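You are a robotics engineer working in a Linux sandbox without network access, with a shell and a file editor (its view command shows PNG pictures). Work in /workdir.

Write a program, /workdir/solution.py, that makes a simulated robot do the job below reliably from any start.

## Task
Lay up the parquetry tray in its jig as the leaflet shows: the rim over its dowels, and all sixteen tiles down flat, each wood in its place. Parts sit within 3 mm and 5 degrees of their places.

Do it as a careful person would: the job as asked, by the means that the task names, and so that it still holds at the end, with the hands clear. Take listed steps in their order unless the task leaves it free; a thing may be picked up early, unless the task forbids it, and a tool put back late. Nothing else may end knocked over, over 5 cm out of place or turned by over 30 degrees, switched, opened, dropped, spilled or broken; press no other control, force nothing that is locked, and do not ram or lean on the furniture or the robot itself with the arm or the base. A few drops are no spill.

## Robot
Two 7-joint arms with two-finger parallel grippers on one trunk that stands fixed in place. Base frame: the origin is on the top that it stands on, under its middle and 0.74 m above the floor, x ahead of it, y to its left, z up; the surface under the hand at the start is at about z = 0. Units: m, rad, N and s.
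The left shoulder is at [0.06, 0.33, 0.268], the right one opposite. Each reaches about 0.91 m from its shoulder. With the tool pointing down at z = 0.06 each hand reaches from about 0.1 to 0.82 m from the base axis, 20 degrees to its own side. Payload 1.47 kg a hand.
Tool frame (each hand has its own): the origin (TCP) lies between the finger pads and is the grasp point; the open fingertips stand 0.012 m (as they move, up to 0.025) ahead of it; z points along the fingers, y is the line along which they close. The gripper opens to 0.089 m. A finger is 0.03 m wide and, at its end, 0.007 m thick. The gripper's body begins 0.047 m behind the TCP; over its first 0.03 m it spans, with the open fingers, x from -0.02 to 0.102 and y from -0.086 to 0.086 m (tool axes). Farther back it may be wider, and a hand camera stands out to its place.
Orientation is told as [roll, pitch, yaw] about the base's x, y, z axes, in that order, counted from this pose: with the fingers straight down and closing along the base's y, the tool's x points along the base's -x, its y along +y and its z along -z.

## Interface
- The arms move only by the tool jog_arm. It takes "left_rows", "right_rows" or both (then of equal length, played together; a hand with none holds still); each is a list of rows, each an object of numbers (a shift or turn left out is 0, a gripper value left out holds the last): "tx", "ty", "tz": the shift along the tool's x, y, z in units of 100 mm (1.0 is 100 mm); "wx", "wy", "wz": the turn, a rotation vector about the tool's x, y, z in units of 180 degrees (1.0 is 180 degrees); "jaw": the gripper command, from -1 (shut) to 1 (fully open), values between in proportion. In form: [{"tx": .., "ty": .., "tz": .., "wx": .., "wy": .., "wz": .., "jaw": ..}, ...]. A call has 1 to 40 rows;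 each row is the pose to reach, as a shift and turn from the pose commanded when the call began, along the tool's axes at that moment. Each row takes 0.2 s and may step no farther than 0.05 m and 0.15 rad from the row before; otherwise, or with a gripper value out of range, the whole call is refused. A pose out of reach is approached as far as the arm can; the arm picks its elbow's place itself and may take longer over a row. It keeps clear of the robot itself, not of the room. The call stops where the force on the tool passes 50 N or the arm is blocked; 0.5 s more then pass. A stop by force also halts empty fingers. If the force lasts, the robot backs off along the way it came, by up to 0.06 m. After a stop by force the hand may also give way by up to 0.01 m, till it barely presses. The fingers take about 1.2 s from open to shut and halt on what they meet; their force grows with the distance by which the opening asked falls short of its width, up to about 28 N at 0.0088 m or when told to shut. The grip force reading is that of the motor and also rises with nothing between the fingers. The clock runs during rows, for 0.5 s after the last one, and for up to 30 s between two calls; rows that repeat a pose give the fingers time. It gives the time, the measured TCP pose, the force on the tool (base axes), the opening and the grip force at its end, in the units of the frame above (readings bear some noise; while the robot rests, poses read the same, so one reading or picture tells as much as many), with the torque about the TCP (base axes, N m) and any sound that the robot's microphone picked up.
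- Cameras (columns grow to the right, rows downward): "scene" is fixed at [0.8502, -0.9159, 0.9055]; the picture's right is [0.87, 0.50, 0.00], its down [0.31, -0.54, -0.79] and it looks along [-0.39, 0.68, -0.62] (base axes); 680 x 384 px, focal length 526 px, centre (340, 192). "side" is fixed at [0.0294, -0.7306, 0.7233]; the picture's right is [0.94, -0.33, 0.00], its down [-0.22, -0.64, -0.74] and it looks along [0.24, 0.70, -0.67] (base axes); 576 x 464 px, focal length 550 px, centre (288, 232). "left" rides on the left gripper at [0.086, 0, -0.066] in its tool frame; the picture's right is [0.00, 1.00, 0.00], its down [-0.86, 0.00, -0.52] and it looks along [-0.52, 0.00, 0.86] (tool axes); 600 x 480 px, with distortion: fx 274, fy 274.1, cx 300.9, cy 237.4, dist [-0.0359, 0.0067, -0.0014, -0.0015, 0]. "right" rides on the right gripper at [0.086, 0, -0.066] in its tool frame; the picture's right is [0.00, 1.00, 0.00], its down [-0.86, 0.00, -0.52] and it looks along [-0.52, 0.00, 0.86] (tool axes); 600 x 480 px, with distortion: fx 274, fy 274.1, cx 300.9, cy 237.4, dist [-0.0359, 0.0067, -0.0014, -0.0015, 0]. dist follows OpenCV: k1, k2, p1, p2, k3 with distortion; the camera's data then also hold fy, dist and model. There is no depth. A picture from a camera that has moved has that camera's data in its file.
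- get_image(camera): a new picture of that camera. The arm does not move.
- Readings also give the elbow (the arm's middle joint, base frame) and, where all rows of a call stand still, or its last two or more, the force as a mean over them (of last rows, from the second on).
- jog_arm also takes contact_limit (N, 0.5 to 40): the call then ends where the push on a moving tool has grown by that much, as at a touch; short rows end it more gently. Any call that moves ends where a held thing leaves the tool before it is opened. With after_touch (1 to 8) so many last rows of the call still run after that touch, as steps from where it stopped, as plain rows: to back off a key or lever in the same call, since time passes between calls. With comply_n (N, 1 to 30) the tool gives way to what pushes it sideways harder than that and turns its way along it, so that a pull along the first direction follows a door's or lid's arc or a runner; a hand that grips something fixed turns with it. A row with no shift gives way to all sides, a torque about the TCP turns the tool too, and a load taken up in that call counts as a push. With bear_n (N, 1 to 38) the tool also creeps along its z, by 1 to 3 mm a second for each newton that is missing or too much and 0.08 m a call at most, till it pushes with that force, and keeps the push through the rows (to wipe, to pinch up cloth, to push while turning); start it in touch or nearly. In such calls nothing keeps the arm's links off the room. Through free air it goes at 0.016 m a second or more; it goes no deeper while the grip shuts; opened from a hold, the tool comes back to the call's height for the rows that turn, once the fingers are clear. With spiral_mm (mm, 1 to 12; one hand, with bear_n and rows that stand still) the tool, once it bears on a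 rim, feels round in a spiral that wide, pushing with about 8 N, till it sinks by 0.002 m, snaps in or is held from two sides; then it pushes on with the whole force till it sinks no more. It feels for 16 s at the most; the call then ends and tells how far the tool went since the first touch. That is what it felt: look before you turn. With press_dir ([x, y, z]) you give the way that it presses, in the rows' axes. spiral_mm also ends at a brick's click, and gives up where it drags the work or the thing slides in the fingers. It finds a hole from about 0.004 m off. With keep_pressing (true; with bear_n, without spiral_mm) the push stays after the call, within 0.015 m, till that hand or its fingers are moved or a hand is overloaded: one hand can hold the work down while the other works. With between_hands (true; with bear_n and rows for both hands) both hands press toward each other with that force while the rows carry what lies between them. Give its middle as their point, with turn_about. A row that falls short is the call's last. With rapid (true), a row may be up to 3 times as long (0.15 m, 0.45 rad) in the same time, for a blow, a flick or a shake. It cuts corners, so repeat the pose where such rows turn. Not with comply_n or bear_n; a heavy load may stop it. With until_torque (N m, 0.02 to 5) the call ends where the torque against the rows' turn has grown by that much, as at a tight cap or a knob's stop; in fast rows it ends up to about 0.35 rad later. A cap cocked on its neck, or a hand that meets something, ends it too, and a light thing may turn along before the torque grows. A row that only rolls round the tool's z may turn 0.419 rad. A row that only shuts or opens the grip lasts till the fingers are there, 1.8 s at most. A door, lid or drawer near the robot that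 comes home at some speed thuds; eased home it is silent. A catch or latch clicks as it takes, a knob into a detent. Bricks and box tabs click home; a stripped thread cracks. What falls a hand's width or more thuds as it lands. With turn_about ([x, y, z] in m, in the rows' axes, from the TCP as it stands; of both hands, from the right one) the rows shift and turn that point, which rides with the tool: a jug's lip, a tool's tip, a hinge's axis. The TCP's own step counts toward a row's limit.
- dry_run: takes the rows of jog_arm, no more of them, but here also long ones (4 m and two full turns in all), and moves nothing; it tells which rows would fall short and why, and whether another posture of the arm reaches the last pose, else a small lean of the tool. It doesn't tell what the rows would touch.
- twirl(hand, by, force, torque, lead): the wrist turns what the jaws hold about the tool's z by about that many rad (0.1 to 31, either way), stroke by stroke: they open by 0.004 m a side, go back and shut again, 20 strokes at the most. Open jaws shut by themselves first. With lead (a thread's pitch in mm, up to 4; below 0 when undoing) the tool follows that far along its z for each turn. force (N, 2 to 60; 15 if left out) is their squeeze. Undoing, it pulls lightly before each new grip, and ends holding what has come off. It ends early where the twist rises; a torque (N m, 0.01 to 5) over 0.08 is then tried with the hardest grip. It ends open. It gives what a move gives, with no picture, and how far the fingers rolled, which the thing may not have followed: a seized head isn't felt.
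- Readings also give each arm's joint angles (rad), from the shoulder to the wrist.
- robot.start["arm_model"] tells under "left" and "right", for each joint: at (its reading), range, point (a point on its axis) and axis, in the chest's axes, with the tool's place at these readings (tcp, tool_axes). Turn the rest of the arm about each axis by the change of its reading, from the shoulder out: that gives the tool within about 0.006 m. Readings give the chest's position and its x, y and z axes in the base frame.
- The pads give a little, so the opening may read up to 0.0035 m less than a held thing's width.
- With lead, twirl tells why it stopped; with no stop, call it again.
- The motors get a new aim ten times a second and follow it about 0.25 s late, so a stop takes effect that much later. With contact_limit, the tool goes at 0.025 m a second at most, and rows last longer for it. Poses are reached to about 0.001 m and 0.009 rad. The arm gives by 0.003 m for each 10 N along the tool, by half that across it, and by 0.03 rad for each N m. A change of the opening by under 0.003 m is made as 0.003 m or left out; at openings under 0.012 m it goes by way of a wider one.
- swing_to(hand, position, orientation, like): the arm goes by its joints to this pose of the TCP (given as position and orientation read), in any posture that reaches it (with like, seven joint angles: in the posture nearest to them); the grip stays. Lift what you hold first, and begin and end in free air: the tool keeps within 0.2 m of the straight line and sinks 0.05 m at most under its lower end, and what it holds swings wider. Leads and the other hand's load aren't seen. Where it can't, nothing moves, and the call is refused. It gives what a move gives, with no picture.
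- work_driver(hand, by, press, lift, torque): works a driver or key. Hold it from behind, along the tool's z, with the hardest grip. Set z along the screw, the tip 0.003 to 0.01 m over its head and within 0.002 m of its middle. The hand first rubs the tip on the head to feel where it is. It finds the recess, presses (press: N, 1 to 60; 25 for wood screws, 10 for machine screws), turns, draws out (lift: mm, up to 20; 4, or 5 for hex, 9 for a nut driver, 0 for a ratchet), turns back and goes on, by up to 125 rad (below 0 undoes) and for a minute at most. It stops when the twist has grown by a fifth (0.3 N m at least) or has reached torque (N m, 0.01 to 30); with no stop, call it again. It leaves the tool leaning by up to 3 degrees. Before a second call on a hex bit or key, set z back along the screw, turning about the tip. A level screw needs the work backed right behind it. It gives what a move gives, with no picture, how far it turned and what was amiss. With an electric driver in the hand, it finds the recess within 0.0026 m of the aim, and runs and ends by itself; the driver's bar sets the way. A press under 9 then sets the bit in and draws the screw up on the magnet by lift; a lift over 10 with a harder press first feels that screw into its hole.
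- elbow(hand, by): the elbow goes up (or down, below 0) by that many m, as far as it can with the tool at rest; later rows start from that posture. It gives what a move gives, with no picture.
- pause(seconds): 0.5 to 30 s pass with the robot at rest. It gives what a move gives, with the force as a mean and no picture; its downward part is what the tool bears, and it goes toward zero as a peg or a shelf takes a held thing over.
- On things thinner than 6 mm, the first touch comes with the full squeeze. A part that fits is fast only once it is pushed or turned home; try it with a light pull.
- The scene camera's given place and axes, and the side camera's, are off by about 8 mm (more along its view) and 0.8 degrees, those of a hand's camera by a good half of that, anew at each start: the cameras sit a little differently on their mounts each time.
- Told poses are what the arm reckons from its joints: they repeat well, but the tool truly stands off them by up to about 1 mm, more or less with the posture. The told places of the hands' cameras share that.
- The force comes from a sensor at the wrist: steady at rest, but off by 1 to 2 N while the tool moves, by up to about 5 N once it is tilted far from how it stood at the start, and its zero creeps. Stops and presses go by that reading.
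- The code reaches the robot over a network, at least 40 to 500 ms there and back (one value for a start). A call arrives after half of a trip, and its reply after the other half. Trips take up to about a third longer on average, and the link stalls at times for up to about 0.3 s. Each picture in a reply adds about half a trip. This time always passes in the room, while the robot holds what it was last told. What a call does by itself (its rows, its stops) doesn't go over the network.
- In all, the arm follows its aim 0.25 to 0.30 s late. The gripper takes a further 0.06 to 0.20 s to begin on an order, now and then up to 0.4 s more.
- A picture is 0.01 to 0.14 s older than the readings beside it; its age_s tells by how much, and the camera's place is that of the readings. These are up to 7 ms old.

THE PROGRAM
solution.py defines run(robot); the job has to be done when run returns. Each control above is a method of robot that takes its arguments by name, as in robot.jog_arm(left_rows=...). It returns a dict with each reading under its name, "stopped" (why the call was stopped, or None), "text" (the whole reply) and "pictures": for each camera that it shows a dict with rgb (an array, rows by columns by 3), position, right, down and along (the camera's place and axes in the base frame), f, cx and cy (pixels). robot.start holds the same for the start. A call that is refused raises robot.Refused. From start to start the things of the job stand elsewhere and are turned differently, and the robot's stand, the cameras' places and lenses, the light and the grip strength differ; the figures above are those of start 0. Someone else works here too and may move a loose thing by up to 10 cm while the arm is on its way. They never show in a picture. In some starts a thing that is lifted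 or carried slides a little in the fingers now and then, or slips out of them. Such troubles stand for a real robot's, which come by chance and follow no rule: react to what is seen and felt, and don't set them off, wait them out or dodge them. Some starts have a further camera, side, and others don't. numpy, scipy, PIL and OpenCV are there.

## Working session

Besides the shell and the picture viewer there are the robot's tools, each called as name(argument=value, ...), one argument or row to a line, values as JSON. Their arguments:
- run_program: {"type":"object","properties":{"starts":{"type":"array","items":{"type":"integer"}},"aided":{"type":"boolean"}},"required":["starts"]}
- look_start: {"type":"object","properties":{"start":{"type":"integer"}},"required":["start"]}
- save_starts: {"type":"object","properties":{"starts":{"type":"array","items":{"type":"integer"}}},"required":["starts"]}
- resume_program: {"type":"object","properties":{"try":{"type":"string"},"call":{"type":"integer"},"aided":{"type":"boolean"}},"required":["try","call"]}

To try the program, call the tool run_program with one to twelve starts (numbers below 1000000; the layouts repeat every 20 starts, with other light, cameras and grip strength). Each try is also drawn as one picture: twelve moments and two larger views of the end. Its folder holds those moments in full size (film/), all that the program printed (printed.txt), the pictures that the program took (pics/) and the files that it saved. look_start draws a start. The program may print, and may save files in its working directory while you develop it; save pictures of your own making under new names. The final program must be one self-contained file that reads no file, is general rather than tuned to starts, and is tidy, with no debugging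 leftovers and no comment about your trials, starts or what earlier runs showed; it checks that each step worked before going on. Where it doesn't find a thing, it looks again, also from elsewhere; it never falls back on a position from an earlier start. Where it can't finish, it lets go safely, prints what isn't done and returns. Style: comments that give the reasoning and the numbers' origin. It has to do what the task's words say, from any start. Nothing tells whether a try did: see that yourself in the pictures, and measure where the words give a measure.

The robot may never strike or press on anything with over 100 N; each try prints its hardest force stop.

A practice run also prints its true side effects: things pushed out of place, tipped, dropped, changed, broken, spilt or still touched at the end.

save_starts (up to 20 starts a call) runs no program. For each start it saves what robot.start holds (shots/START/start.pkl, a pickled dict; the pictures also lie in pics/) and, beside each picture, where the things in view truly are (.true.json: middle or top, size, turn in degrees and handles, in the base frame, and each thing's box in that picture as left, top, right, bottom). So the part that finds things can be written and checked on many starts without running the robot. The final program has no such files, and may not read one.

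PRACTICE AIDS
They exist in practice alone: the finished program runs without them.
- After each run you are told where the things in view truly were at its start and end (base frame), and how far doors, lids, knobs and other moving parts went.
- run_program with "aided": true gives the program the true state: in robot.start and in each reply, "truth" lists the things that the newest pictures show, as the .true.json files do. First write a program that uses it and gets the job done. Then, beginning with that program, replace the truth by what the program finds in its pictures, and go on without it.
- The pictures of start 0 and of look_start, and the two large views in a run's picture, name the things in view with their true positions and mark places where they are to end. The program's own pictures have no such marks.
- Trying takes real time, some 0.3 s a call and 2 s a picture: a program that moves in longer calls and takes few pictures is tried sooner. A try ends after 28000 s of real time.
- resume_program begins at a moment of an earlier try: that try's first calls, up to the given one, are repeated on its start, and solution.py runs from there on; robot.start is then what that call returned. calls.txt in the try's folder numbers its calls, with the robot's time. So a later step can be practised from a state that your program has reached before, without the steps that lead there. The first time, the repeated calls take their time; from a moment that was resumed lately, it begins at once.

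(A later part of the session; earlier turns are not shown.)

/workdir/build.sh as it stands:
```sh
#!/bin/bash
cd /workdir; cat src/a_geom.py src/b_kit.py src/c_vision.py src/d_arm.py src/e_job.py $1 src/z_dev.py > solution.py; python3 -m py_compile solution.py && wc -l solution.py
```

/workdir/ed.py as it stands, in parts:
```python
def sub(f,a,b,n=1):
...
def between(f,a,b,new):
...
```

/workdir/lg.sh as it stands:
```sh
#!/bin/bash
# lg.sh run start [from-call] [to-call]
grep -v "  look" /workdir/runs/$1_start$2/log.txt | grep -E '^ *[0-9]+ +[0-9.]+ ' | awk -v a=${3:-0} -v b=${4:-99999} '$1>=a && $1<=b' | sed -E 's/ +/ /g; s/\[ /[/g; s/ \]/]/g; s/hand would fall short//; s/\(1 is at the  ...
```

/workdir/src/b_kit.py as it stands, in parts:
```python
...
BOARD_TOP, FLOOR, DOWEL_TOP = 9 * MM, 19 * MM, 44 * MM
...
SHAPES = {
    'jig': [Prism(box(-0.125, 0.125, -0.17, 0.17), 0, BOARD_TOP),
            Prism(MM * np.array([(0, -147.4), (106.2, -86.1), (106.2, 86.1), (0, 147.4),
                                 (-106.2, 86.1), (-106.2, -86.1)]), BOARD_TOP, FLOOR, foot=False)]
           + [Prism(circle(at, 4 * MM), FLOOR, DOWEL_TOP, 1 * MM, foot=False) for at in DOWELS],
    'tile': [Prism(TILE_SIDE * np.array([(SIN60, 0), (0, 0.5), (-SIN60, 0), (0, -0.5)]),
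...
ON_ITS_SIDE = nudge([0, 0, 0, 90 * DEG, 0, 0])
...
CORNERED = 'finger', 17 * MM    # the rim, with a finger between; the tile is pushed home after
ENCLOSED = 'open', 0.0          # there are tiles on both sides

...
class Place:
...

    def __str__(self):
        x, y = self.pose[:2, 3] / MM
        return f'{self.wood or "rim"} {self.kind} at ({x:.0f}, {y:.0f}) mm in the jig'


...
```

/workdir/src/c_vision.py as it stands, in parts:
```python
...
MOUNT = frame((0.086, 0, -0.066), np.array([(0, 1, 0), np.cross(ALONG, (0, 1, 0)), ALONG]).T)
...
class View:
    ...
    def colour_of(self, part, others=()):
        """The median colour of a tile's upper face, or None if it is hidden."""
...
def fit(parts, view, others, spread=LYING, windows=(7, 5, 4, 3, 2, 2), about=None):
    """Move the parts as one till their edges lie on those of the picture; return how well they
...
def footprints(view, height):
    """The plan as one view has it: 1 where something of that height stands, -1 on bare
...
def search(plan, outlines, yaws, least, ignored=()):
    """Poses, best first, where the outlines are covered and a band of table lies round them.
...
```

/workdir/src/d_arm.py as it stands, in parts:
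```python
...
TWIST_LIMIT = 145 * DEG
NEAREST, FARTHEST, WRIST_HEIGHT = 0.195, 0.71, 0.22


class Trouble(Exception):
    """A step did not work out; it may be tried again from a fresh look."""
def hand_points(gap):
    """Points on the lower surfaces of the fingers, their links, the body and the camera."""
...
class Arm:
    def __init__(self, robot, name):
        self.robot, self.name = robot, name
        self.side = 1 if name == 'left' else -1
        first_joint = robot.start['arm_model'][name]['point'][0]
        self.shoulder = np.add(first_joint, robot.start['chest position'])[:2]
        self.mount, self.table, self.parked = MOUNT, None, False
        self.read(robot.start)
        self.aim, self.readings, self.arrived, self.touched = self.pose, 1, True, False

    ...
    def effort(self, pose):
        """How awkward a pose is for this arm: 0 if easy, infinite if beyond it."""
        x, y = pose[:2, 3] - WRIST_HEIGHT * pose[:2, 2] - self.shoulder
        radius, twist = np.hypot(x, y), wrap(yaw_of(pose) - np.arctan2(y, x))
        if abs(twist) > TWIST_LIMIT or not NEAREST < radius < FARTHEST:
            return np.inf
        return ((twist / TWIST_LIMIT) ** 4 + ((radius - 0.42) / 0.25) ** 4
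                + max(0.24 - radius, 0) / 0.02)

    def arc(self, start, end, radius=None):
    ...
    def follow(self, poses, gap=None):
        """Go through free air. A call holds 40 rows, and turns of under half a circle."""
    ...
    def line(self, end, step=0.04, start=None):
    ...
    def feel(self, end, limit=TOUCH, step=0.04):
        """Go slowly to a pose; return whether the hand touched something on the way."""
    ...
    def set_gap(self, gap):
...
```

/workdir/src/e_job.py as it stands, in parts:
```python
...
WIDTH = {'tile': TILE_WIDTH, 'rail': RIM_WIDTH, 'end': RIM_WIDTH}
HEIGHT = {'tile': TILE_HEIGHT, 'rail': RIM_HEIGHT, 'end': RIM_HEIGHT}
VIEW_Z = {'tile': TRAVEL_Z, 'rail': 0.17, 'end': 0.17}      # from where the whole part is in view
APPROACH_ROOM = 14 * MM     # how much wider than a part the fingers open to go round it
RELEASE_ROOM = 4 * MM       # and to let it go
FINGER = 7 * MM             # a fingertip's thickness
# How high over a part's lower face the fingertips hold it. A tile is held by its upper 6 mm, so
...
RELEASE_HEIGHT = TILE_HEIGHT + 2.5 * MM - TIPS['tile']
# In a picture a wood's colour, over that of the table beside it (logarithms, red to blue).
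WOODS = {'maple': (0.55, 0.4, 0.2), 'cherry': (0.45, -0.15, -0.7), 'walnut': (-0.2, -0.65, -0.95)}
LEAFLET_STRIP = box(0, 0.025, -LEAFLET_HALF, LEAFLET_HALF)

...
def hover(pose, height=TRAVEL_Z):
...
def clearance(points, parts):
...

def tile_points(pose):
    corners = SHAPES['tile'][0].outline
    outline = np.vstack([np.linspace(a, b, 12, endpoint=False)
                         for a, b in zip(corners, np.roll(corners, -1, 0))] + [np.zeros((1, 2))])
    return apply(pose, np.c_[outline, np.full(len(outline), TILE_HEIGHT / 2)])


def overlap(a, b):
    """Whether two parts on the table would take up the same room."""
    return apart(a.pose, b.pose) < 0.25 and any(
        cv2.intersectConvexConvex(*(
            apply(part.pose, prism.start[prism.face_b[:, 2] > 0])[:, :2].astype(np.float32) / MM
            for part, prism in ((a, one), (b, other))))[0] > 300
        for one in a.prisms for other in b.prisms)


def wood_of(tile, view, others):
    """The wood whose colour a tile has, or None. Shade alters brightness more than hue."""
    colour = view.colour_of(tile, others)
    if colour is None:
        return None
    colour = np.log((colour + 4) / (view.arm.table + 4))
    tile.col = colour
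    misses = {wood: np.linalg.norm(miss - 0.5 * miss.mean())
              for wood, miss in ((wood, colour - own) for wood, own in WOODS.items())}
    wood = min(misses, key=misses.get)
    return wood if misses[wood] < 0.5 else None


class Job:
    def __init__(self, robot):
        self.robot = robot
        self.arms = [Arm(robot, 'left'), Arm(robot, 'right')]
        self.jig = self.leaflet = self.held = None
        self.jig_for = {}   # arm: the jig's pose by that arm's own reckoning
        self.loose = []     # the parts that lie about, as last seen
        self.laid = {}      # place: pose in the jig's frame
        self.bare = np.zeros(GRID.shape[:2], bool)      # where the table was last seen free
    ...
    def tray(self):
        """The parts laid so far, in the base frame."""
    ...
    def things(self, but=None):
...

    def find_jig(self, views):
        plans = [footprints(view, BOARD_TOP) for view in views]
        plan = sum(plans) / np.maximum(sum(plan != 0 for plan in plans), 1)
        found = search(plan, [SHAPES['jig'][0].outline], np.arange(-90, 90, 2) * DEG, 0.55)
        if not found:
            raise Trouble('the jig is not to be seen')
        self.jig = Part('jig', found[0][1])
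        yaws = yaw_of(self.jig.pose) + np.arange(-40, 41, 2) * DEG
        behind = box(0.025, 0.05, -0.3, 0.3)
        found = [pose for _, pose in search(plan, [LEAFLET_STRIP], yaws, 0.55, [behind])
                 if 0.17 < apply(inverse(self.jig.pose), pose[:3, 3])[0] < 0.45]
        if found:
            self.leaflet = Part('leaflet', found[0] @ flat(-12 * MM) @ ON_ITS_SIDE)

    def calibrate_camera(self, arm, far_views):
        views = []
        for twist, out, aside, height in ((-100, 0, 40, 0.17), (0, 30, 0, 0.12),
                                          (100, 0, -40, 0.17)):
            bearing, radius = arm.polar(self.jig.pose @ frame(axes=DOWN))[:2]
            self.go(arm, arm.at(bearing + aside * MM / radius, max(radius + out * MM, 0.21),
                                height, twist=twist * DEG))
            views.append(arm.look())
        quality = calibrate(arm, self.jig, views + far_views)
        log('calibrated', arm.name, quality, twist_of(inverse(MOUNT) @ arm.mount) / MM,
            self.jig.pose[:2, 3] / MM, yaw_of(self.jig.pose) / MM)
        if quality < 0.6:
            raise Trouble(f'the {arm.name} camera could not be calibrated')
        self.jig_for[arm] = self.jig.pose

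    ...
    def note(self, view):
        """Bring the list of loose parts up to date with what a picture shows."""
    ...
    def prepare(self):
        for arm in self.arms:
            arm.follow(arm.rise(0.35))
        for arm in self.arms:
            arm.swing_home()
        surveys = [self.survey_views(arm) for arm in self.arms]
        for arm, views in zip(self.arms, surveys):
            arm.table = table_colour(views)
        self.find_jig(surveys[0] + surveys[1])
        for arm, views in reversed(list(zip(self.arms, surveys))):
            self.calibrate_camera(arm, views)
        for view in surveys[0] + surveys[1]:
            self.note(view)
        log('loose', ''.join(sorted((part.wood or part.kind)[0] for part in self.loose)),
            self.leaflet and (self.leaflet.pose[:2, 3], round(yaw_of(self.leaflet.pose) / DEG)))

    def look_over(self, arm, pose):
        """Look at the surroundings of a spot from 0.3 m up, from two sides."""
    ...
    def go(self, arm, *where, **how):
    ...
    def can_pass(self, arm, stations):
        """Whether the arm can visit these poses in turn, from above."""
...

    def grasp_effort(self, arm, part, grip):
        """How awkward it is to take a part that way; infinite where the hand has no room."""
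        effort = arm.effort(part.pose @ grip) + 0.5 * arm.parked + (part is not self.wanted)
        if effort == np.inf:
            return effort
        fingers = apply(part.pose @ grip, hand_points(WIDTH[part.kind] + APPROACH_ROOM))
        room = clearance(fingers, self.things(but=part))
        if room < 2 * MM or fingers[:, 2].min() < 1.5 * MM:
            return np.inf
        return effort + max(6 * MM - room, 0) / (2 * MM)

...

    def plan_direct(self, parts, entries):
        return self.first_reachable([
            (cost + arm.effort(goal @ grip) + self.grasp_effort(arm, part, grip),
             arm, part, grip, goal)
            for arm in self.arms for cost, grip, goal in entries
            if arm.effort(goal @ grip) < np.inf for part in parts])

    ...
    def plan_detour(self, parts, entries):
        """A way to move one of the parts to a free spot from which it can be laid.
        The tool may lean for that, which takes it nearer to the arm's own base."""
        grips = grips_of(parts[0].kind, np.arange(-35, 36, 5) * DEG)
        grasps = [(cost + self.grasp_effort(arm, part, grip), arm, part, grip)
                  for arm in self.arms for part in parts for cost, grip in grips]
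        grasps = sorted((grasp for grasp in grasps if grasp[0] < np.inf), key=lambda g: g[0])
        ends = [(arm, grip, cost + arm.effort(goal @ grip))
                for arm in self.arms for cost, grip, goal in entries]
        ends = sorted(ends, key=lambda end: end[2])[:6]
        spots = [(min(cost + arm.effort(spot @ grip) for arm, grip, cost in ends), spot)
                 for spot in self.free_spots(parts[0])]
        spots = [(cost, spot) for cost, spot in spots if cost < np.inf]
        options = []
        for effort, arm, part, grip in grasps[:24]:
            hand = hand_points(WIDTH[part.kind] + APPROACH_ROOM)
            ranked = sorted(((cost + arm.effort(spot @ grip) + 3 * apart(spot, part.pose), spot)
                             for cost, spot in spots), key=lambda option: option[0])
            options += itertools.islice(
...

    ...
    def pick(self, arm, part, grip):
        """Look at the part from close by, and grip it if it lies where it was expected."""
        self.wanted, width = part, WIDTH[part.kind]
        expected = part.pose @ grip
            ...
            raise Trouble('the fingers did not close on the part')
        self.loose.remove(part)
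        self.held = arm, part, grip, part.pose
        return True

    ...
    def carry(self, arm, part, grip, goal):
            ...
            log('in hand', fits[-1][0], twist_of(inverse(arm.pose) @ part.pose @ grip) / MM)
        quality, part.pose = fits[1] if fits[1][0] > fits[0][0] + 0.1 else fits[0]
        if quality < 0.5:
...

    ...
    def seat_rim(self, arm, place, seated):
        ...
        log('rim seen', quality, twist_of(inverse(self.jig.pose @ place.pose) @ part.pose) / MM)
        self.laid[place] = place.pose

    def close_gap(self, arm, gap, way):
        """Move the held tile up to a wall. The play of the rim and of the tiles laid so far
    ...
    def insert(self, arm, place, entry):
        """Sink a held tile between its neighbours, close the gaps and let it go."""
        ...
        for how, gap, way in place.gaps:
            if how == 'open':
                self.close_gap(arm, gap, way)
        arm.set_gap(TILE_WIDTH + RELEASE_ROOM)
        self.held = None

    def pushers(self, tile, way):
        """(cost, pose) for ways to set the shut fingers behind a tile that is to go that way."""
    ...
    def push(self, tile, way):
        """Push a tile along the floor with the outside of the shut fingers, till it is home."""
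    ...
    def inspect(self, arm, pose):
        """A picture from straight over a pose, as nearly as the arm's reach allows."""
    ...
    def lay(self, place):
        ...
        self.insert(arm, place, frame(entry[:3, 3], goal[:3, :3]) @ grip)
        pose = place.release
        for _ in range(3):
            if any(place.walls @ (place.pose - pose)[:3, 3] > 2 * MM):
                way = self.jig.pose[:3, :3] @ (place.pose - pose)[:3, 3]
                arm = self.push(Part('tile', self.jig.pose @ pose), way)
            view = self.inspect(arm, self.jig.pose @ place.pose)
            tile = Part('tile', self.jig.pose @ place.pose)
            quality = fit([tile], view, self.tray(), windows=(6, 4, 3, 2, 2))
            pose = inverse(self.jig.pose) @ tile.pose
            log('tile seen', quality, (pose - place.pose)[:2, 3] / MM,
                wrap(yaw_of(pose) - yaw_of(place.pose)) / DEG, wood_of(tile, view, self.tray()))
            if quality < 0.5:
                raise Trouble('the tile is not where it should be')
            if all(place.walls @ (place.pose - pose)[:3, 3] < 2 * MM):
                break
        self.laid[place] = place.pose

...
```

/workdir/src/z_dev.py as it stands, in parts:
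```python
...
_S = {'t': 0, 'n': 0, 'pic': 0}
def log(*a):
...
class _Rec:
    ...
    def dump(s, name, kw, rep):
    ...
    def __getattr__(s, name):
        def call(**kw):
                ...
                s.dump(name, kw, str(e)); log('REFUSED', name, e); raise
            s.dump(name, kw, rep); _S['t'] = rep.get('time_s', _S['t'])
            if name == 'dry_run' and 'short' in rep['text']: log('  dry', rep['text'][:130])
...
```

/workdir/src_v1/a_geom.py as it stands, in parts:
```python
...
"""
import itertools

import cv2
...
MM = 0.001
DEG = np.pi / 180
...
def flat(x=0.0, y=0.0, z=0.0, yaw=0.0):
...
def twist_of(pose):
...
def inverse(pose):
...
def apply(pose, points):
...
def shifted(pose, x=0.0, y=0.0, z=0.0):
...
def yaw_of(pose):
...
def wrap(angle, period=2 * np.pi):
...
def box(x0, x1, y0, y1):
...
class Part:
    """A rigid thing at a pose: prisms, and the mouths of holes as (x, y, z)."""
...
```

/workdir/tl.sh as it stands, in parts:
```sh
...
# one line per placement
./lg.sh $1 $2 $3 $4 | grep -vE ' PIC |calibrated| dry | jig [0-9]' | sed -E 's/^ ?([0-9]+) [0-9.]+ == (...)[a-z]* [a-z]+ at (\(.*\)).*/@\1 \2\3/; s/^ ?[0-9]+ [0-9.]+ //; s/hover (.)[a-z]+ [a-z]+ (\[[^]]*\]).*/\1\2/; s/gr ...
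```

View /workdir/pics/a.png

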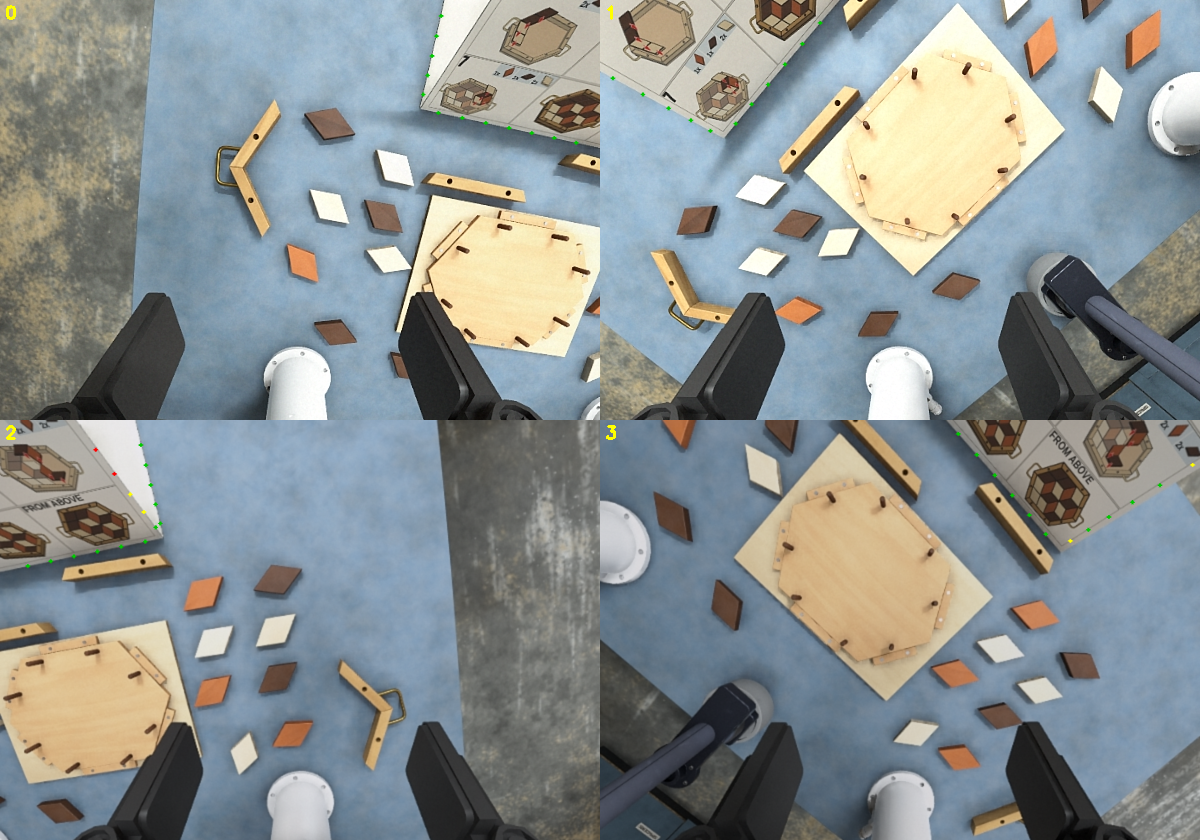

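```bash
cd /workdir && python3 - <<'E'
from ed import *
f='e_job.py'
sub(f,'''APPROACH_ROOM = 14 * MM     # how much wider than a part the fingers open to go round it
RELEASE_ROOM = 4 * MM       # and to let it go
''','''APPROACH_ROOM = 14 * MM     # how much wider than a part the fingers open to go round it,
TIGHT_ROOM = 6 * MM         # at the least, where other things stand near,
RELEASE_ROOM = 4 * MM       # and to let it go
''')
between(f,"# In a picture a wood's colour","LEAFLET_STRIP",'''# A wood's colour in a picture over that of the table, in logarithms: its brightness, its red
# over green and its red over blue; and by how much light and shade alter each of the three.
WOODS = {'maple': (0.4, 0.21, 0.43), 'cherry': (-0.2, 0.63, 1.2), 'walnut': (-0.6, 0.44, 0.76)}
WOOD_SPREAD = (0.2, 0.035, 0.07)
''')
between(f,"def tile_points(pose):","def overlap","")
between(f,"def wood_of(tile, view, others):","class Job:",'''def wood_of(tile, view, others):
    """The wood whose colour a tile has, or None."""
    colour = view.colour_of(tile, others)
    if colour is None:
        return None
    red, green, blue = colour = np.log((colour + 4) / (view.arm.table + 4))
    tile.col = colour
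    look = np.array([colour.mean(), red - green, red - blue])
    misses = {wood: np.linalg.norm((look - own) / WOOD_SPREAD) for wood, own in WOODS.items()}
    wood = min(misses, key=misses.get)
    return wood if misses[wood] < 7 else None


def merged_plan(views, height):
    plans = [footprints(view, height) for view in views]
    return sum(plans) / np.maximum(sum(plan != 0 for plan in plans), 1)


''')
between(f,"    def find_jig(self, views):","    def calibrate_camera",'''    def find_jig(self, plan):
        found = search(plan, [SHAPES['jig'][0].outline], np.arange(-90, 90, 2) * DEG, 0.55)
        if not found:
            raise Trouble('the jig is not to be seen')
        self.jig = Part('jig', found[0][1])

    def find_leaflet(self, plan, margin):
        """The leaflet stands behind the jig; it is taken as nearer than seen, by the margin."""
        yaws = yaw_of(self.jig.pose) + np.arange(-40, 41) * DEG
        behind = box(0.025, 0.05, -0.3, 0.3)
        found = [pose for _, pose in search(plan, [LEAFLET_STRIP], yaws, 0.55, [behind])
                 if 0.17 < apply(inverse(self.jig.pose), pose[:3, 3])[0] < 0.45]
        if found:
            self.leaflet = Part('leaflet', found[0] @ flat(-margin) @ ON_ITS_SIDE)

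''')
sub(f,'''        self.find_jig(surveys[0] + surveys[1])
''','''        plan = merged_plan(surveys[0] + surveys[1], BOARD_TOP)
        self.find_jig(plan)
        self.find_leaflet(plan, 12 * MM)
''')
sub(f,'''            self.calibrate_camera(arm, views)
''','''            self.calibrate_camera(arm, views)
        self.find_leaflet(merged_plan(surveys[0] + surveys[1], BOARD_TOP), 2 * MM)
''')
between(f,"    def grasp_effort(self","    def plan_direct",'''    def opening(self, part, grip):
        """The fingers' opening to go round a part with, and the room then left outside them.
        Near other things, the room is shared between their inner and outer faces."""
        others, extra = self.things(but=part), APPROACH_ROOM
        for _ in range(2):
            gap = WIDTH[part.kind] + extra
            fingers = apply(part.pose @ grip, hand_points(gap))
            room = clearance(fingers, others) if fingers[:, 2].min() > 1.5 * MM else 0
            if room > extra / 2:
                break
            extra = max(room + extra / 2, TIGHT_ROOM)
        return gap, room

    def grasp_effort(self, arm, part, grip):
        """How awkward it is to take a part that way; infinite where the hand has no room."""
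        effort = arm.effort(part.pose @ grip) + 0.5 * arm.parked + (part is not self.wanted)
        room = self.opening(part, grip)[1] if effort < np.inf else 0
        return effort + max(6 * MM - room, 0) / (2 * MM) if room > 1 * MM else np.inf

    def first_reachable(self, options):
        """The cheapest (arm, part, grip, goal) of the options that the robot finds in reach.
        An arm that fails to get at a part in five ways is not asked about it again."""
        refused, failures = set(), collections.Counter()
        for cost, arm, part, grip, goal in sorted(options, key=lambda option: option[0]):
            stations = [part.pose @ grip, goal @ grip]
            keys = [(arm.name, station.round(3).tobytes()) for station in stations]
            if cost == np.inf or refused.intersection(keys) or failures[arm, part] > 4:
                continue
            if self.can_pass(arm, stations):
                return arm, part, grip, goal
            grasped = self.can_pass(arm, stations[:1])
            refused.add(keys[grasped])
            failures[arm, part] += not grasped
        return None

''')
sub(f,'''        for effort, arm, part, grip in grasps[:24]:
''','''        for effort, arm, part, grip in [grasp for arm in self.arms for grasp in
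                                        [grasp for grasp in grasps if grasp[1] is arm][:16]]:
''')
between(f,"        self.wanted, width = part, WIDTH[part.kind]","        self.loose.remove(part)\n        self.held",'''        self.wanted, width, wood = part, WIDTH[part.kind], part.wood
        expected, gap = part.pose @ grip, self.opening(part, grip)[0]
        self.go(arm, hover(expected, VIEW_Z[part.kind]), gap)
        part.range = np.inf
        self.note(arm.look())
        target = part.pose @ grip
        log('hover', arm.name, part.wood or part.kind, part.pose[:2, 3] / MM, part.range,
            twist_of(inverse(expected) @ target) / MM, gap / MM, np.arccos(-grip[2, 2]) / DEG)
        if part.range == np.inf:
            self.loose = [other for other in self.loose if other is not part]
            self.look_over(arm, part.pose)
            return False
        if (np.linalg.norm(twist_of(inverse(expected) @ target) * (1, 1, 1, .05, .05, .05)) > 7 * MM
                or part.wood != wood or self.grasp_effort(arm, part, grip) == np.inf):
            return False
        arm.follow(arm.line(shifted(target, z=HEIGHT[part.kind] + 4 * MM)))
        if arm.feel(target):
            raise Trouble('the fingers met something on the way down')
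        arm.set_gap(width - 10 * MM if part.kind == 'tile' else 0)
        log('gripped', arm.gap / MM, twist_of(inverse(target) @ arm.pose)[:3] / MM, arm.force)
        if not width - 4.5 * MM < arm.gap < width + 2 * MM:
            arm.set_gap(gap)
            raise Trouble('the fingers did not close on the part')
''')
sub(f,'''            if how == 'open':
                self.close_gap(arm, gap, way)
''','''            if how == 'open':
                self.close_gap(arm, gap, way)
        for how, gap, way in place.gaps:
            if how == 'guide' and place.release is place.pose:
                self.close_gap(arm, 0, way)
''')
between(f,"        pose = place.release\n","        self.laid[place] = place.pose\n\n    def recover",'''        pose = place.release
        for _ in range(3):
            way = place.way_home(pose)
            if way.any():
                arm = self.push(Part('tile', self.jig.pose @ pose), self.jig.pose[:3, :3] @ way)
            view = self.inspect(arm, self.jig.pose @ place.pose)
            tile = Part('tile', self.jig.pose @ place.pose)
            quality = fit([tile], view, self.tray(), windows=(6, 4, 3, 2, 2))
            pose = inverse(self.jig.pose) @ tile.pose
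            log('tile seen', quality, (pose - place.pose)[:2, 3] / MM,
                wrap(yaw_of(pose) - yaw_of(place.pose)) / DEG, wood_of(tile, view, self.tray()))
            if quality < 0.5:
                raise Trouble('the tile is not where it should be')
            if not place.way_home(pose).any():
                break
''')
sub('b_kit.py','''    def __str__(self):''','''    def way_home(self, pose):
        """The shift that closes what gaps over 2 mm a tile has left, where its back is free."""
        gaps = self.walls @ (self.pose - pose)[:3, 3]
        return sum((gap * way for gap, (how, _, way) in zip(gaps, self.gaps)
                    if gap > 2 * MM and how in ('open', 'finger')), np.zeros(3))

    def __str__(self):''')
sub('b_kit.py',"ENCLOSED = 'open', 0.0 ","ENCLOSED = 'slot', 0.0 ")
sub(f,"if how == 'open':\n                self.close_gap","if how in ('open', 'slot'):\n                self.close_gap")
sub('a_geom.py','import itertools\n','import collections\nimport itertools\n')
sub('d_arm.py','''        first_joint = robot.start['arm_model'][name]['point'][0]
        self.shoulder = np.add(first_joint, robot.start['chest position'])[:2]
''','''        self.shoulder, self.other_shoulder = (
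            np.add(robot.start['arm_model'][side]['point'][0], robot.start['chest position'])[:2]
            for side in ('left', 'right')[::self.side])
''')
sub('d_arm.py','''        if abs(twist) > TWIST_LIMIT or not NEAREST < radius < FARTHEST:
            return np.inf
        return ((twist / TWIST_LIMIT) ** 4 + ((radius - 0.42) / 0.25) ** 4
                + max(0.24 - radius, 0) / 0.02)
''','''        hand = apply(pose, [(0, 0, 0), MOUNT[:3, 3], (0, 0, -WRIST_HEIGHT)])[:, :2]
        room = np.linalg.norm(hand - self.other_shoulder, axis=1).min() - OTHER_BASE
        if abs(twist) > TWIST_LIMIT or not NEAREST < radius < FARTHEST or room < 0:
            return np.inf
        return ((twist / TWIST_LIMIT) ** 4 + ((radius - 0.42) / 0.25) ** 4
                + (max(0.24 - radius, 0) + max(0.08 - room, 0)) / 0.02)
''')
sub('d_arm.py','''NEAREST, FARTHEST, WRIST_HEIGHT = 0.195, 0.71, 0.22
''','''NEAREST, FARTHEST, WRIST_HEIGHT = 0.195, 0.71, 0.22
OTHER_BASE = 0.16   # the robot keeps each hand this far from the other arm's base
''')
sub('e_job.py',"""        quality, part.pose = fits[1] if""","""        log('truth', held_truth(arm, grip))
        quality, part.pose = fits[1] if""")
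E
cat >> src/z_dev.py <<'E'

def held_truth(arm, grip):
    p = arm.pose @ inverse(grip); T = [t for t in _S.get('truth') or [] if np.linalg.norm(np.array(t['centre'])[:2] - p[:2, 3]) < 0.01 and t['centre'][2] > 0.05]
    return T and (((np.array(T[0]['centre']) - p[:3, 3]) @ arm.pose[:3, :3] / MM + (0, 0, 7)), T[0]['tilt'])
E
python3 - <<'E'
import sys; sys.path.insert(0,'/workdir')
from ed import *
sub('z_dev.py',"s.dump(name, kw, rep); _S['t']","s.dump(name, kw, rep); _S['truth'] = rep.get('truth'); _S['t']")
E
./build.sh && cat build.sh && python3 -c "import solution"
```

```text
1406 solution.py
#!/bin/bash
cd /workdir; cat src/a_geom.py src/b_kit.py src/c_vision.py src/d_arm.py src/e_job.py $1 src/z_dev.py > solution.py; python3 -m py_compile solution.py && wc -l solution.py
```

run_program(
  starts=[1,3,5,8,9,14],
  aided=true,
)

```text
start 1: the program ran to its end; ended at 543 s after 369 calls; force stops 0; side effects: none; picture: runs/014_start1/film.png
truly, at the start (base frame, m): rim rail middle [0.482, 0.094, 0.013], turned -77.0 degrees; rim end middle [0.272, -0.492, 0.013], turned -97.0 degrees; rim rail middle [0.483, -0.094, 0.013], turned -80.0 degrees; rim end middle [0.293, 0.459, 0.013], turned 92.0 degrees; maple tile middle [0.465, 0.242, 0.007], turned -121.0 degrees; maple tile middle [0.383, -0.23, 0.007], turned -69.0 degrees; maple tile middle [0.386, 0.334, 0.007], turned -120.0 degrees; maple tile middle [0.217, -0.226, 0.007], turned -83.0 degrees; maple tile middle [0.307, 0.242, 0.007], turned -120.0 degrees; maple tile middle [0.386, -0.334, 0.007], turned -57.0 degrees; walnut tile middle [0.145, 0.236, 0.007], turned -139.0 degrees; walnut tile middle [0.549, 0.262, 0.007], turned -119.0 degrees; walnut tile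 middle [0.214, 0.337, 0.007], turned -115.0 degrees; walnut tile middle [0.307, -0.334, 0.007], turned -62.0 degrees; walnut tile middle [0.544, -0.342, 0.007], turned -42.0 degrees; walnut tile middle [0.387, 0.242, 0.007], turned -114.0 degrees
truly, at the end (base frame, m): rim rail middle [0.406, 0.0, 0.032], turned 90.0 degrees; rim end middle [0.309, -0.121, 0.032], turned -90.0 degrees; rim rail middle [0.213, 0.001, 0.032], turned -90.0 degrees; rim end middle [0.31, 0.121, 0.032], turned 90.0 degrees; maple tile middle [0.332, 0.014, 0.026], turned -120.0 degrees; maple tile middle [0.244, 0.063, 0.026], turned -120.0 degrees; maple tile middle [0.386, 0.334, 0.007], turned -120.0 degrees; maple tile middle [0.217, -0.226, 0.007], turned -83.0 degrees; maple tile middle [0.244, 0.013, 0.026], turned -120.0 degrees; maple tile middle [0.289, 0.088, 0.026], turned 60.0 degrees; walnut tile middle [0.331, 0.241, 0.007], turned -135.0 degrees; walnut tile middle [0.288, 0.014, 0.026], turned 120.0 degrees; walnut tile middle [0.251, -0.066, 0.026], turned 121.0 degrees; walnut tile middle [0.375, 0.063, 0.026], turned 120.0 degrees; walnut tile middle [0.332, 0.088, 0.026], turned 120.0 degrees; walnut tile middle [0.375, 0.014, 0.026], turned -60.0 degrees

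start 3: the program ran to its end; ended at 621 s after 396 calls; force stops 0; side effects: none; picture: runs/014_start3/film.png
truly, at the start (base frame, m): rim rail middle [0.491, -0.015, 0.013], turned -85.0 degrees; rim end middle [0.31, -0.594, 0.013], turned -99.0 degrees; rim rail middle [0.486, -0.21, 0.013], turned -90.0 degrees; rim end middle [0.347, 0.401, 0.013], turned 109.0 degrees; maple tile middle [0.48, 0.137, 0.007], turned -99.0 degrees; maple tile middle [0.386, -0.342, 0.007], turned -61.0 degrees; maple tile middle [0.386, 0.234, 0.007], turned -120.0 degrees; maple tile middle [0.163, -0.327, 0.007], turned -87.0 degrees; maple tile middle [0.313, 0.127, 0.007], turned -109.0 degrees; maple tile middle [0.385, -0.439, 0.007], turned -62.0 degrees; walnut tile middle [0.121, 0.124, 0.007], turned -94.0 degrees; walnut tile middle [0.508, 0.246, 0.007], turned -117.0 degrees; walnut tile middle [0.16, 0.247, 0.007], turned -106.0 degrees; walnut tile middle [0.312, -0.464, 0.007], turned -73.0 degrees; walnut tile middle [0.54, -0.41, 0.007], turned -80.0 degrees; walnut tile middle [0.386, 0.142, 0.007], turned -119.0 degrees
truly, at the end (base frame, m): rim rail middle [0.214, -0.1, 0.032], turned -90.0 degrees; rim end middle [0.31, 0.021, 0.032], turned 90.0 degrees; rim rail middle [0.406, -0.1, 0.032], turned 90.0 degrees; rim end middle [0.311, -0.221, 0.032], turned -90.0 degrees; maple tile middle [0.289, -0.012, 0.026], turned -120.0 degrees; maple tile middle [0.376, -0.163, 0.026], turned 61.0 degrees; maple tile middle [0.245, -0.037, 0.026], turned 60.0 degrees; maple tile middle [0.163, -0.327, 0.007], turned -87.0 degrees; maple tile middle [0.245, -0.087, 0.026], turned -120.0 degrees; maple tile middle [0.333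, -0.086, 0.026], turned 60.0 degrees; walnut tile middle [0.245, -0.163, 0.026], turned 119.0 degrees; walnut tile middle [0.332, -0.012, 0.026], turned 120.0 degrees; walnut tile middle [0.16, 0.247, 0.007], turned -106.0 degrees; walnut tile middle [0.376, -0.086, 0.026], turned -60.0 degrees; walnut tile middle [0.288, -0.085, 0.026], turned -60.0 degrees; walnut tile middle [0.375, -0.037, 0.026], turned -60.0 degrees

start 5: the program ran to its end; ended at 333 s after 208 calls; force stops 0; side effects: none; picture: runs/014_start5/film.png
truly, at the start (base frame, m): rim rail middle [0.484, -0.001, 0.013], turned -96.0 degrees; rim end middle [0.321, -0.573, 0.013], turned -107.0 degrees; rim rail middle [0.479, -0.198, 0.013], turned -76.0 degrees; rim end middle [0.338, 0.358, 0.013], turned 93.0 degrees; maple tile middle [0.465, 0.142, 0.007], turned -121.0 degrees; maple tile middle [0.386, -0.342, 0.007], turned -61.0 degrees; maple tile middle [0.386, 0.234, 0.007], turned -120.0 degrees; maple tile middle [0.179, -0.336, 0.007], turned -47.0 degrees; maple tile middle [0.312, 0.117, 0.007], turned -106.0 degrees; maple tile middle [0.386, -0.434, 0.007], turned -57.0 degrees; walnut tile middle [0.137, 0.083, 0.007], turned -126.0 degrees; walnut tile middle [0.465, 0.234, 0.007], turned -119.0 degrees; walnut tile middle [0.16, 0.246, 0.007], turned -116.0 degrees; walnut tile middle [0.307, -0.434, 0.007], turned -62.0 degrees; walnut tile middle [0.576, -0.383, 0.007], turned -44.0 degrees; walnut tile middle [0.386, 0.142, 0.007], turned -119.0 degrees
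truly, at the end (base frame, m): rim rail middle [0.406, -0.1, 0.032], turned 90.0 degrees; rim end middle [0.309, 0.021, 0.032], turned 90.0 degrees; rim rail middle [0.213, -0.1, 0.032], turned -90.0 degrees; rim end middle [0.31, -0.221, 0.032], turned -90.0 degrees; maple tile middle [0.244, -0.037, 0.026], turned 60.0 degrees; maple tile middle [0.386, -0.342, 0.007], turned -61.0 degrees; maple tile middle [0.244, -0.086, 0.026], turned -120.0 degrees; maple tile middle [0.179, -0.336, 0.007], turned -47.0 degrees; maple tile middle [0.287, -0.013, 0.026], turned -120.0 degrees; maple tile middle [0.386, -0.434, 0.007], turned -57.0 degrees; walnut tile middle [0.137, 0.083, 0.007], turned -126.0 degrees; walnut tile middle [0.331, -0.011, 0.026], turned 120.0 degrees; walnut tile middle [0.16, 0.246, 0.007], turned -116.0 degrees; walnut tile middle [0.307, -0.434, 0.007], turned -62.0 degrees; walnut tile middle [0.576, -0.383, 0.007], turned -44.0 degrees; walnut tile middle [0.374, -0.037, 0.026], turned -60.0 degrees

start 8: the program ran to its end; ended at 843 s after 444 calls; force stops 0; side effects: none; picture: runs/014_start8/film.png
truly, at the start (base frame, m): rim rail middle [0.476, -0.003, 0.013], turned -92.0 degrees; rim end middle [0.238, -0.566, 0.013], turned -84.0 degrees; rim rail middle [0.481, -0.207, 0.013], turned -89.0 degrees; rim end middle [0.294, 0.356, 0.013], turned 83.0 degrees; maple tile middle [0.465, 0.142, 0.007], turned -121.0 degrees; maple tile middle [0.386, -0.342, 0.007], turned -61.0 degrees; maple tile middle [0.386, 0.234, 0.007], turned -120.0 degrees; maple tile middle [0.194, -0.34, 0.007], turned -70.0 degrees; maple tile middle [0.307, 0.129, 0.007], turned -112.0 degrees; maple tile middle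 [0.386, -0.434, 0.007], turned -57.0 degrees; walnut tile middle [0.184, 0.111, 0.007], turned -141.0 degrees; walnut tile middle [0.484, 0.248, 0.007], turned -120.0 degrees; walnut tile middle [0.156, 0.229, 0.007], turned -116.0 degrees; walnut tile middle [0.307, -0.434, 0.007], turned -62.0 degrees; walnut tile middle [0.475, -0.449, 0.007], turned -53.0 degrees; walnut tile middle [0.386, 0.142, 0.007], turned -119.0 degrees
truly, at the end (base frame, m): rim rail middle [0.406, -0.1, 0.032], turned 91.0 degrees; rim end middle [0.31, 0.021, 0.032], turned 90.0 degrees; rim rail middle [0.214, -0.101, 0.032], turned -90.0 degrees; rim end middle [0.311, -0.221, 0.032], turned -90.0 degrees; maple tile middle [0.245, -0.038, 0.026], turned 60.0 degrees; maple tile middle [0.376, -0.163, 0.026], turned 61.0 degrees; maple tile middle [0.245, -0.087, 0.026], turned -120.0 degrees; maple tile middle [0.288, -0.163, 0.026], turned 61.0 degrees; maple tile middle [0.288, -0.012, 0.026], turned -120.0 degrees; maple tile middle [0.332, -0.086, 0.026], turned 60.0 degrees; walnut tile middle [0.288, -0.086, 0.026], turned -60.0 degrees; walnut tile middle [0.331, -0.012, 0.026], turned 120.0 degrees; walnut tile middle [0.333, -0.15, 0.035], turned -70.0 degrees; walnut tile middle [0.245, -0.163, 0.026], turned 120.0 degrees; walnut tile middle [0.375, -0.086, 0.026], turned -59.0 degrees; walnut tile middle [0.375, -0.037, 0.026], turned -59.0 degrees

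start 9: the program ran to its end; ended at 650 s after 430 calls; force stops 0; side effects: none; picture: runs/014_start9/film.png
truly, at the start (base frame, m): rim rail middle [0.459, 0.107, 0.013], turned -90.0 degrees; rim end middle [0.22, -0.493, 0.013], turned -83.0 degrees; rim rail middle [0.529, -0.117, 0.013], turned -92.0 degrees; rim end middle [0.422, 0.475, 0.013], turned 94.0 degrees; maple tile middle [0.465, 0.242, 0.007], turned -121.0 degrees; maple tile middle [0.386, -0.242, 0.007], turned -61.0 degrees; maple tile middle [0.386, 0.334, 0.007], turned -120.0 degrees; maple tile middle [0.179, -0.249, 0.007], turned -25.0 degrees; maple tile middle [0.316, 0.216, 0.007], turned -102.0 degrees; maple tile middle [0.387, -0.346, 0.007], turned -61.0 degrees; walnut tile middle [0.118, 0.131, 0.007], turned -121.0 degrees; walnut tile middle [0.511, 0.358, 0.007], turned -100.0 degrees; walnut tile middle [0.165, 0.278, 0.007], turned -104.0 degrees; walnut tile middle [0.307, -0.334, 0.007], turned -62.0 degrees; walnut tile middle [0.466, -0.365, 0.007], turned -77.0 degrees; walnut tile middle [0.386, 0.242, 0.007], turned -119.0 degrees
truly, at the end (base frame, m): rim rail middle [0.214, 0.0, 0.032], turned -90.0 degrees; rim end middle [0.31, -0.121, 0.032], turned -90.0 degrees; rim rail middle [0.406, 0.0, 0.032], turned 90.0 degrees; rim end middle [0.309, 0.121, 0.032], turned 90.0 degrees; maple tile middle [0.244, 0.013, 0.026], turned -120.0 degrees; maple tile middle [0.245, 0.062, 0.026], turned -120.0 degrees; maple tile middle [0.331, 0.014, 0.026], turned -120.0 degrees; maple tile middle [0.287, -0.064, 0.026], turned 60.0 degrees; maple tile middle [0.376, -0.063, 0.026], turned -120.0 degrees; maple tile middle [0.288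, 0.088, 0.026], turned 60.0 degrees; walnut tile middle [0.244, -0.063, 0.026], turned 120.0 degrees; walnut tile middle [0.287, 0.014, 0.026], turned 120.0 degrees; walnut tile middle [0.332, -0.062, 0.026], turned -60.0 degrees; walnut tile middle [0.375, 0.063, 0.026], turned 120.0 degrees; walnut tile middle [0.332, 0.088, 0.026], turned -60.0 degrees; walnut tile middle [0.375, 0.013, 0.026], turned -60.0 degrees

start 14: the program ran to its end; ended at 32 s after 18 calls; force stops 0; side effects: none; picture: runs/014_start14/film.png
truly, at the start (base frame, m): rim rail middle [0.414, 0.332, 0.013], turned -92.0 degrees; rim end middle [0.341, -0.246, 0.013], turned -122.0 degrees; rim rail middle [0.424, 0.146, 0.013], turned -104.0 degrees; rim end middle [0.21, 0.749, 0.013], turned 101.0 degrees; maple tile middle [0.415, 0.492, 0.007], turned -121.0 degrees; maple tile middle [0.336, 0.008, 0.007], turned -61.0 degrees; maple tile middle [0.336, 0.584, 0.007], turned -120.0 degrees; maple tile middle [0.117, 0.034, 0.007], turned -22.0 degrees; maple tile middle [0.257, 0.484, 0.007], turned -117.0 degrees; maple tile middle [0.336, -0.084, 0.007], turned -57.0 degrees; walnut tile middle [0.102, 0.464, 0.007], turned -132.0 degrees; walnut tile middle [0.434, 0.626, 0.007], turned -88.0 degrees; walnut tile middle [0.143, 0.615, 0.007], turned -109.0 degrees; walnut tile middle [0.257, -0.084, 0.007], turned -62.0 degrees; walnut tile middle [0.415, -0.084, 0.007], turned -62.0 degrees; walnut tile middle [0.336, 0.492, 0.007], turned -119.0 degrees
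truly, at the end (base frame, m): rim rail middle [0.414, 0.332, 0.013], turned -92.0 degrees; rim end middle [0.341, -0.246, 0.013], turned -122.0 degrees; rim rail middle [0.424, 0.146, 0.013], turned -104.0 degrees; rim end middle [0.21, 0.749, 0.013], turned 101.0 degrees; maple tile middle [0.415, 0.492, 0.007], turned -121.0 degrees; maple tile middle [0.336, 0.008, 0.007], turned -61.0 degrees; maple tile middle [0.336, 0.584, 0.007], turned -120.0 degrees; maple tile middle [0.117, 0.034, 0.007], turned -22.0 degrees; maple tile middle [0.257, 0.484, 0.007], turned -117.0 degrees; maple tile middle [0.336, -0.084, 0.007], turned -57.0 degrees; walnut tile middle [0.102, 0.464, 0.007], turned -132.0 degrees; walnut tile middle [0.434, 0.626, 0.007], turned -88.0 degrees; walnut tile middle [0.143, 0.615, 0.007], turned -109.0 degrees; walnut tile middle [0.257, -0.084, 0.007], turned -62.0 degrees; walnut tile middle [0.415, -0.084, 0.007], turned -62.0 degrees; walnut tile middle [0.336, 0.492, 0.007], turned -119.0 degrees
f'the {self.name} arm fell short')
<run_path>.Trouble: the right arm fell short
```

```bash
cd /workdir; sed -i "s/| grep -vE ' PIC |calibrated| dry | jig \[0-9\]'/| grep -vE \" PIC |calibrated| dry | jig [0-9]|truth\${H:+|in hand}\"/" tl.sh; for s in 9 8; do echo "--- $s"; H=1 ./tl.sh 014 $s 230| cut -c1-400; done; for s in 1 3; do echo "--- $s"; H=1 ./tl.sh 014 $s 280| cut -c1-400; done;  H=1 ./tl.sh 014 5 160| cut -c1-400; tail -12 runs/014_start14/log.txt | cut -c1-150
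```

```text
--- 9
cF7:9.87 S 0.86 [-0.64 2.16] -0.17 maple
234 wal(65, 12) l[385.92 241.89] cT3:4.64 dF-0.05 cF3:4.59 cT0:0.98 S 1.00 [-0.19 1.28] 0.38 walnut
253 che(43, -25) r[464.52 -241.75] dF0.11 cF3:6.01 cT7:9.29 S 0.95 [-0.37 1.85] 0.33 cherry
271 che(-43, -25) l[283.6 359.24] dF-0.12 cF3:5.37 cF7:10.77 S 0.88 [0.7 1.32] -1.76 cherry
289 wal(-65, -62) l[118.1 130.19] cT3:3.55 dF-0.12 pT3.64 S 1.00 [-1.93 0.02] -0.22 walnut
312 map(65, -62) l[316.15 216.22] cT3:2.94 dF0.23 pT3.04 S 1.00 [1.24 -0.07] 0.32 maple
335 che(0, -100) r[200.17 -339.92] detour [370. -360.] 30.00 r[371.21 -360.22] dF0.1 pT3.14 S 1.00 [2.89 -0.9] -0.25 cherry
370 map(-22, -62) r[178.83 -248.62] detour [370. -240.] 25.00 r[370.7 -239.77] dF0.19 cT0:0.99 cT0:1.21 S 1.00 [-0.43 -1.36] 0.50 maple
397 wal(22, -62) l[165.52 277.94] detour [330. 320.] 30.00 l[328.92 320.48] l[329.01 320.65] dF-1.71 S 1.00 [-1.64 0.94] -0.37 walnut
--- 8
cT7:8.49 S 1.00 [-1.4 -0.86] 0.50 maple
233 wal(65, 12) r[474.97 -449.16] cT3:2.63 dF0.27 cF3:5.80 cT0:1.44 S 1.00 [-1.35 2.07] 1.24 walnut
252 che(43, -25) r[464.24 -343.17] dF-0.18 cF3:5.21 cT7:9.86 S 1.00 [-0.81 2.4] 0.12 cherry
268 che(-43, -25) r[299.55 -334.36] STOP the held thing left th TROUBLE stopped in row 6 (right hand): the held thing left the tool; the commanded pose is now the measured one
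280 che(-43, -25) r[310.44 -321.85] dF-0.48 cT3:3.68 cT7:9.12 S 0.95 [-0.39 2.17] -0.76 cherry
295 wal(-65, -62) r[306.5 -434.21] cT3:3.81 dF-0.54 pT3.54 S 1.00 [-1.09 0.72] -0.69 walnut
319 map(65, -62) r[385.7 -342.53] cT3:4.16 dF-0.19 pT2.13 S 1.00 [1.32 0.14] 0.55 maple
342 che(0, -100) r[211.36 -440.85] dF-0.24 pT3.32 S 1.00 [3. -0.43] 0.00 cherry
362 map(-22, -62) r[193.94 -339.99] detour [330. -400.] 30.00 TROUBLE the part is not in the fingers as it should be
376 map(-22, -62) r[191.19 -338.23] detour [330. -400.] 30.00 r[328.96 -400.27] r[328.92 -399.85] dF0.18 cF0:2.16 cT0:0.17 S 0.84 [-0.17 -0.7] 0.80 maple
407 wal(22, -62) l[155.29 228.97] detour [250. 160.] 30.00 l[248.73 159.55] l[248.95 159.96] STOP the held thing left th TROUBLE stopped in row 12 (left hand): the held thing left the tool; the commanded pose is now the measured one
437 wal(22, -62) TROUBLE no part for it is to be seen
--- 1
 dF-0.05 cF3:6.01 cF7:10.21 S 0.88 [1.26 1.74] -0.74 cherry
293 wal(-65, -62) l[213.87 337.41] detour [330. 440.] 25.00 l[329.17 439.98] cT3:2.86 dF-0.11 TROUBLE the left arm fell short
335 wal(-65, -62) l[144.32 236.22] detour [330. 240.] 35.00 l[330.07 240.31] cT3:4.33 dT5.29 spiral [2.09 -1.89 5.19] [1. 1.5 4.7] TROUBLE it does not go down
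--- 3
 dF0.17 cT3:4.11 cT7:9.15 S 0.85 [0.71 1.67] -0.81 cherry
290 wal(-65, -62) l[121.46 123.72] cT3:2.68 dF-0.02 pT3.02 S 1.00 [-1.3 0.37] -0.99 walnut
314 map(65, -62) r[385.48 -341.77] cT3:3.72 dF0.36 pT3.32 S 1.00 [1.19 0.11] 0.51 maple
340 che(0, -100) r[187.86 -435.13] detour [290. -480.] 20.00 r[291.46 -479.86] dF-0.57 pT2.52 S 1.00 [2.86 -0.32] -0.07 cherry
372 map(-22, -62) STOP the arm was blocked (a TROUBLE stopped in row 14 (right hand): the arm was blocked (arm near the robot's body); the commanded pose is now the measured one
379 map(-22, -62) TROUBLE no part for it can be reached
pT3.40 S 1.00 [0.37 1.46] 1.13 walnut
169 map(-65, 12) l[386.15 233.8] dF-0.19 cT3:4.01 cT3:5.28 S 0.76 [-2.55 0.21] -0.78 maple
184 che(0, 50) l[273.64 227.74] TROUBLE the left arm fell short
195 che(0, 50) l[273.6 227.69] TROUBLE the left arm fell short
                        height, twist=twist * DEG))
                        ^^^^^^^^^^^^^^^^^^^^^^^^^^^
  File "solution.py", line 991, in go
    self.travel(arm, *where, **how)
    ~~~~~~~~~~~^^^^^^^^^^^^^^^^^^^^
  File "solution.py", line 972, in travel
    arm.follow(rise + way, gap)
    ~~~~~~~~~~^^^^^^^^^^^^^^^^^
  File "solution.py", line 696, in follow
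    raise Trouble(stopped or f'the {self.name} arm fell short')
<run_path>.Trouble: the right arm fell short
```

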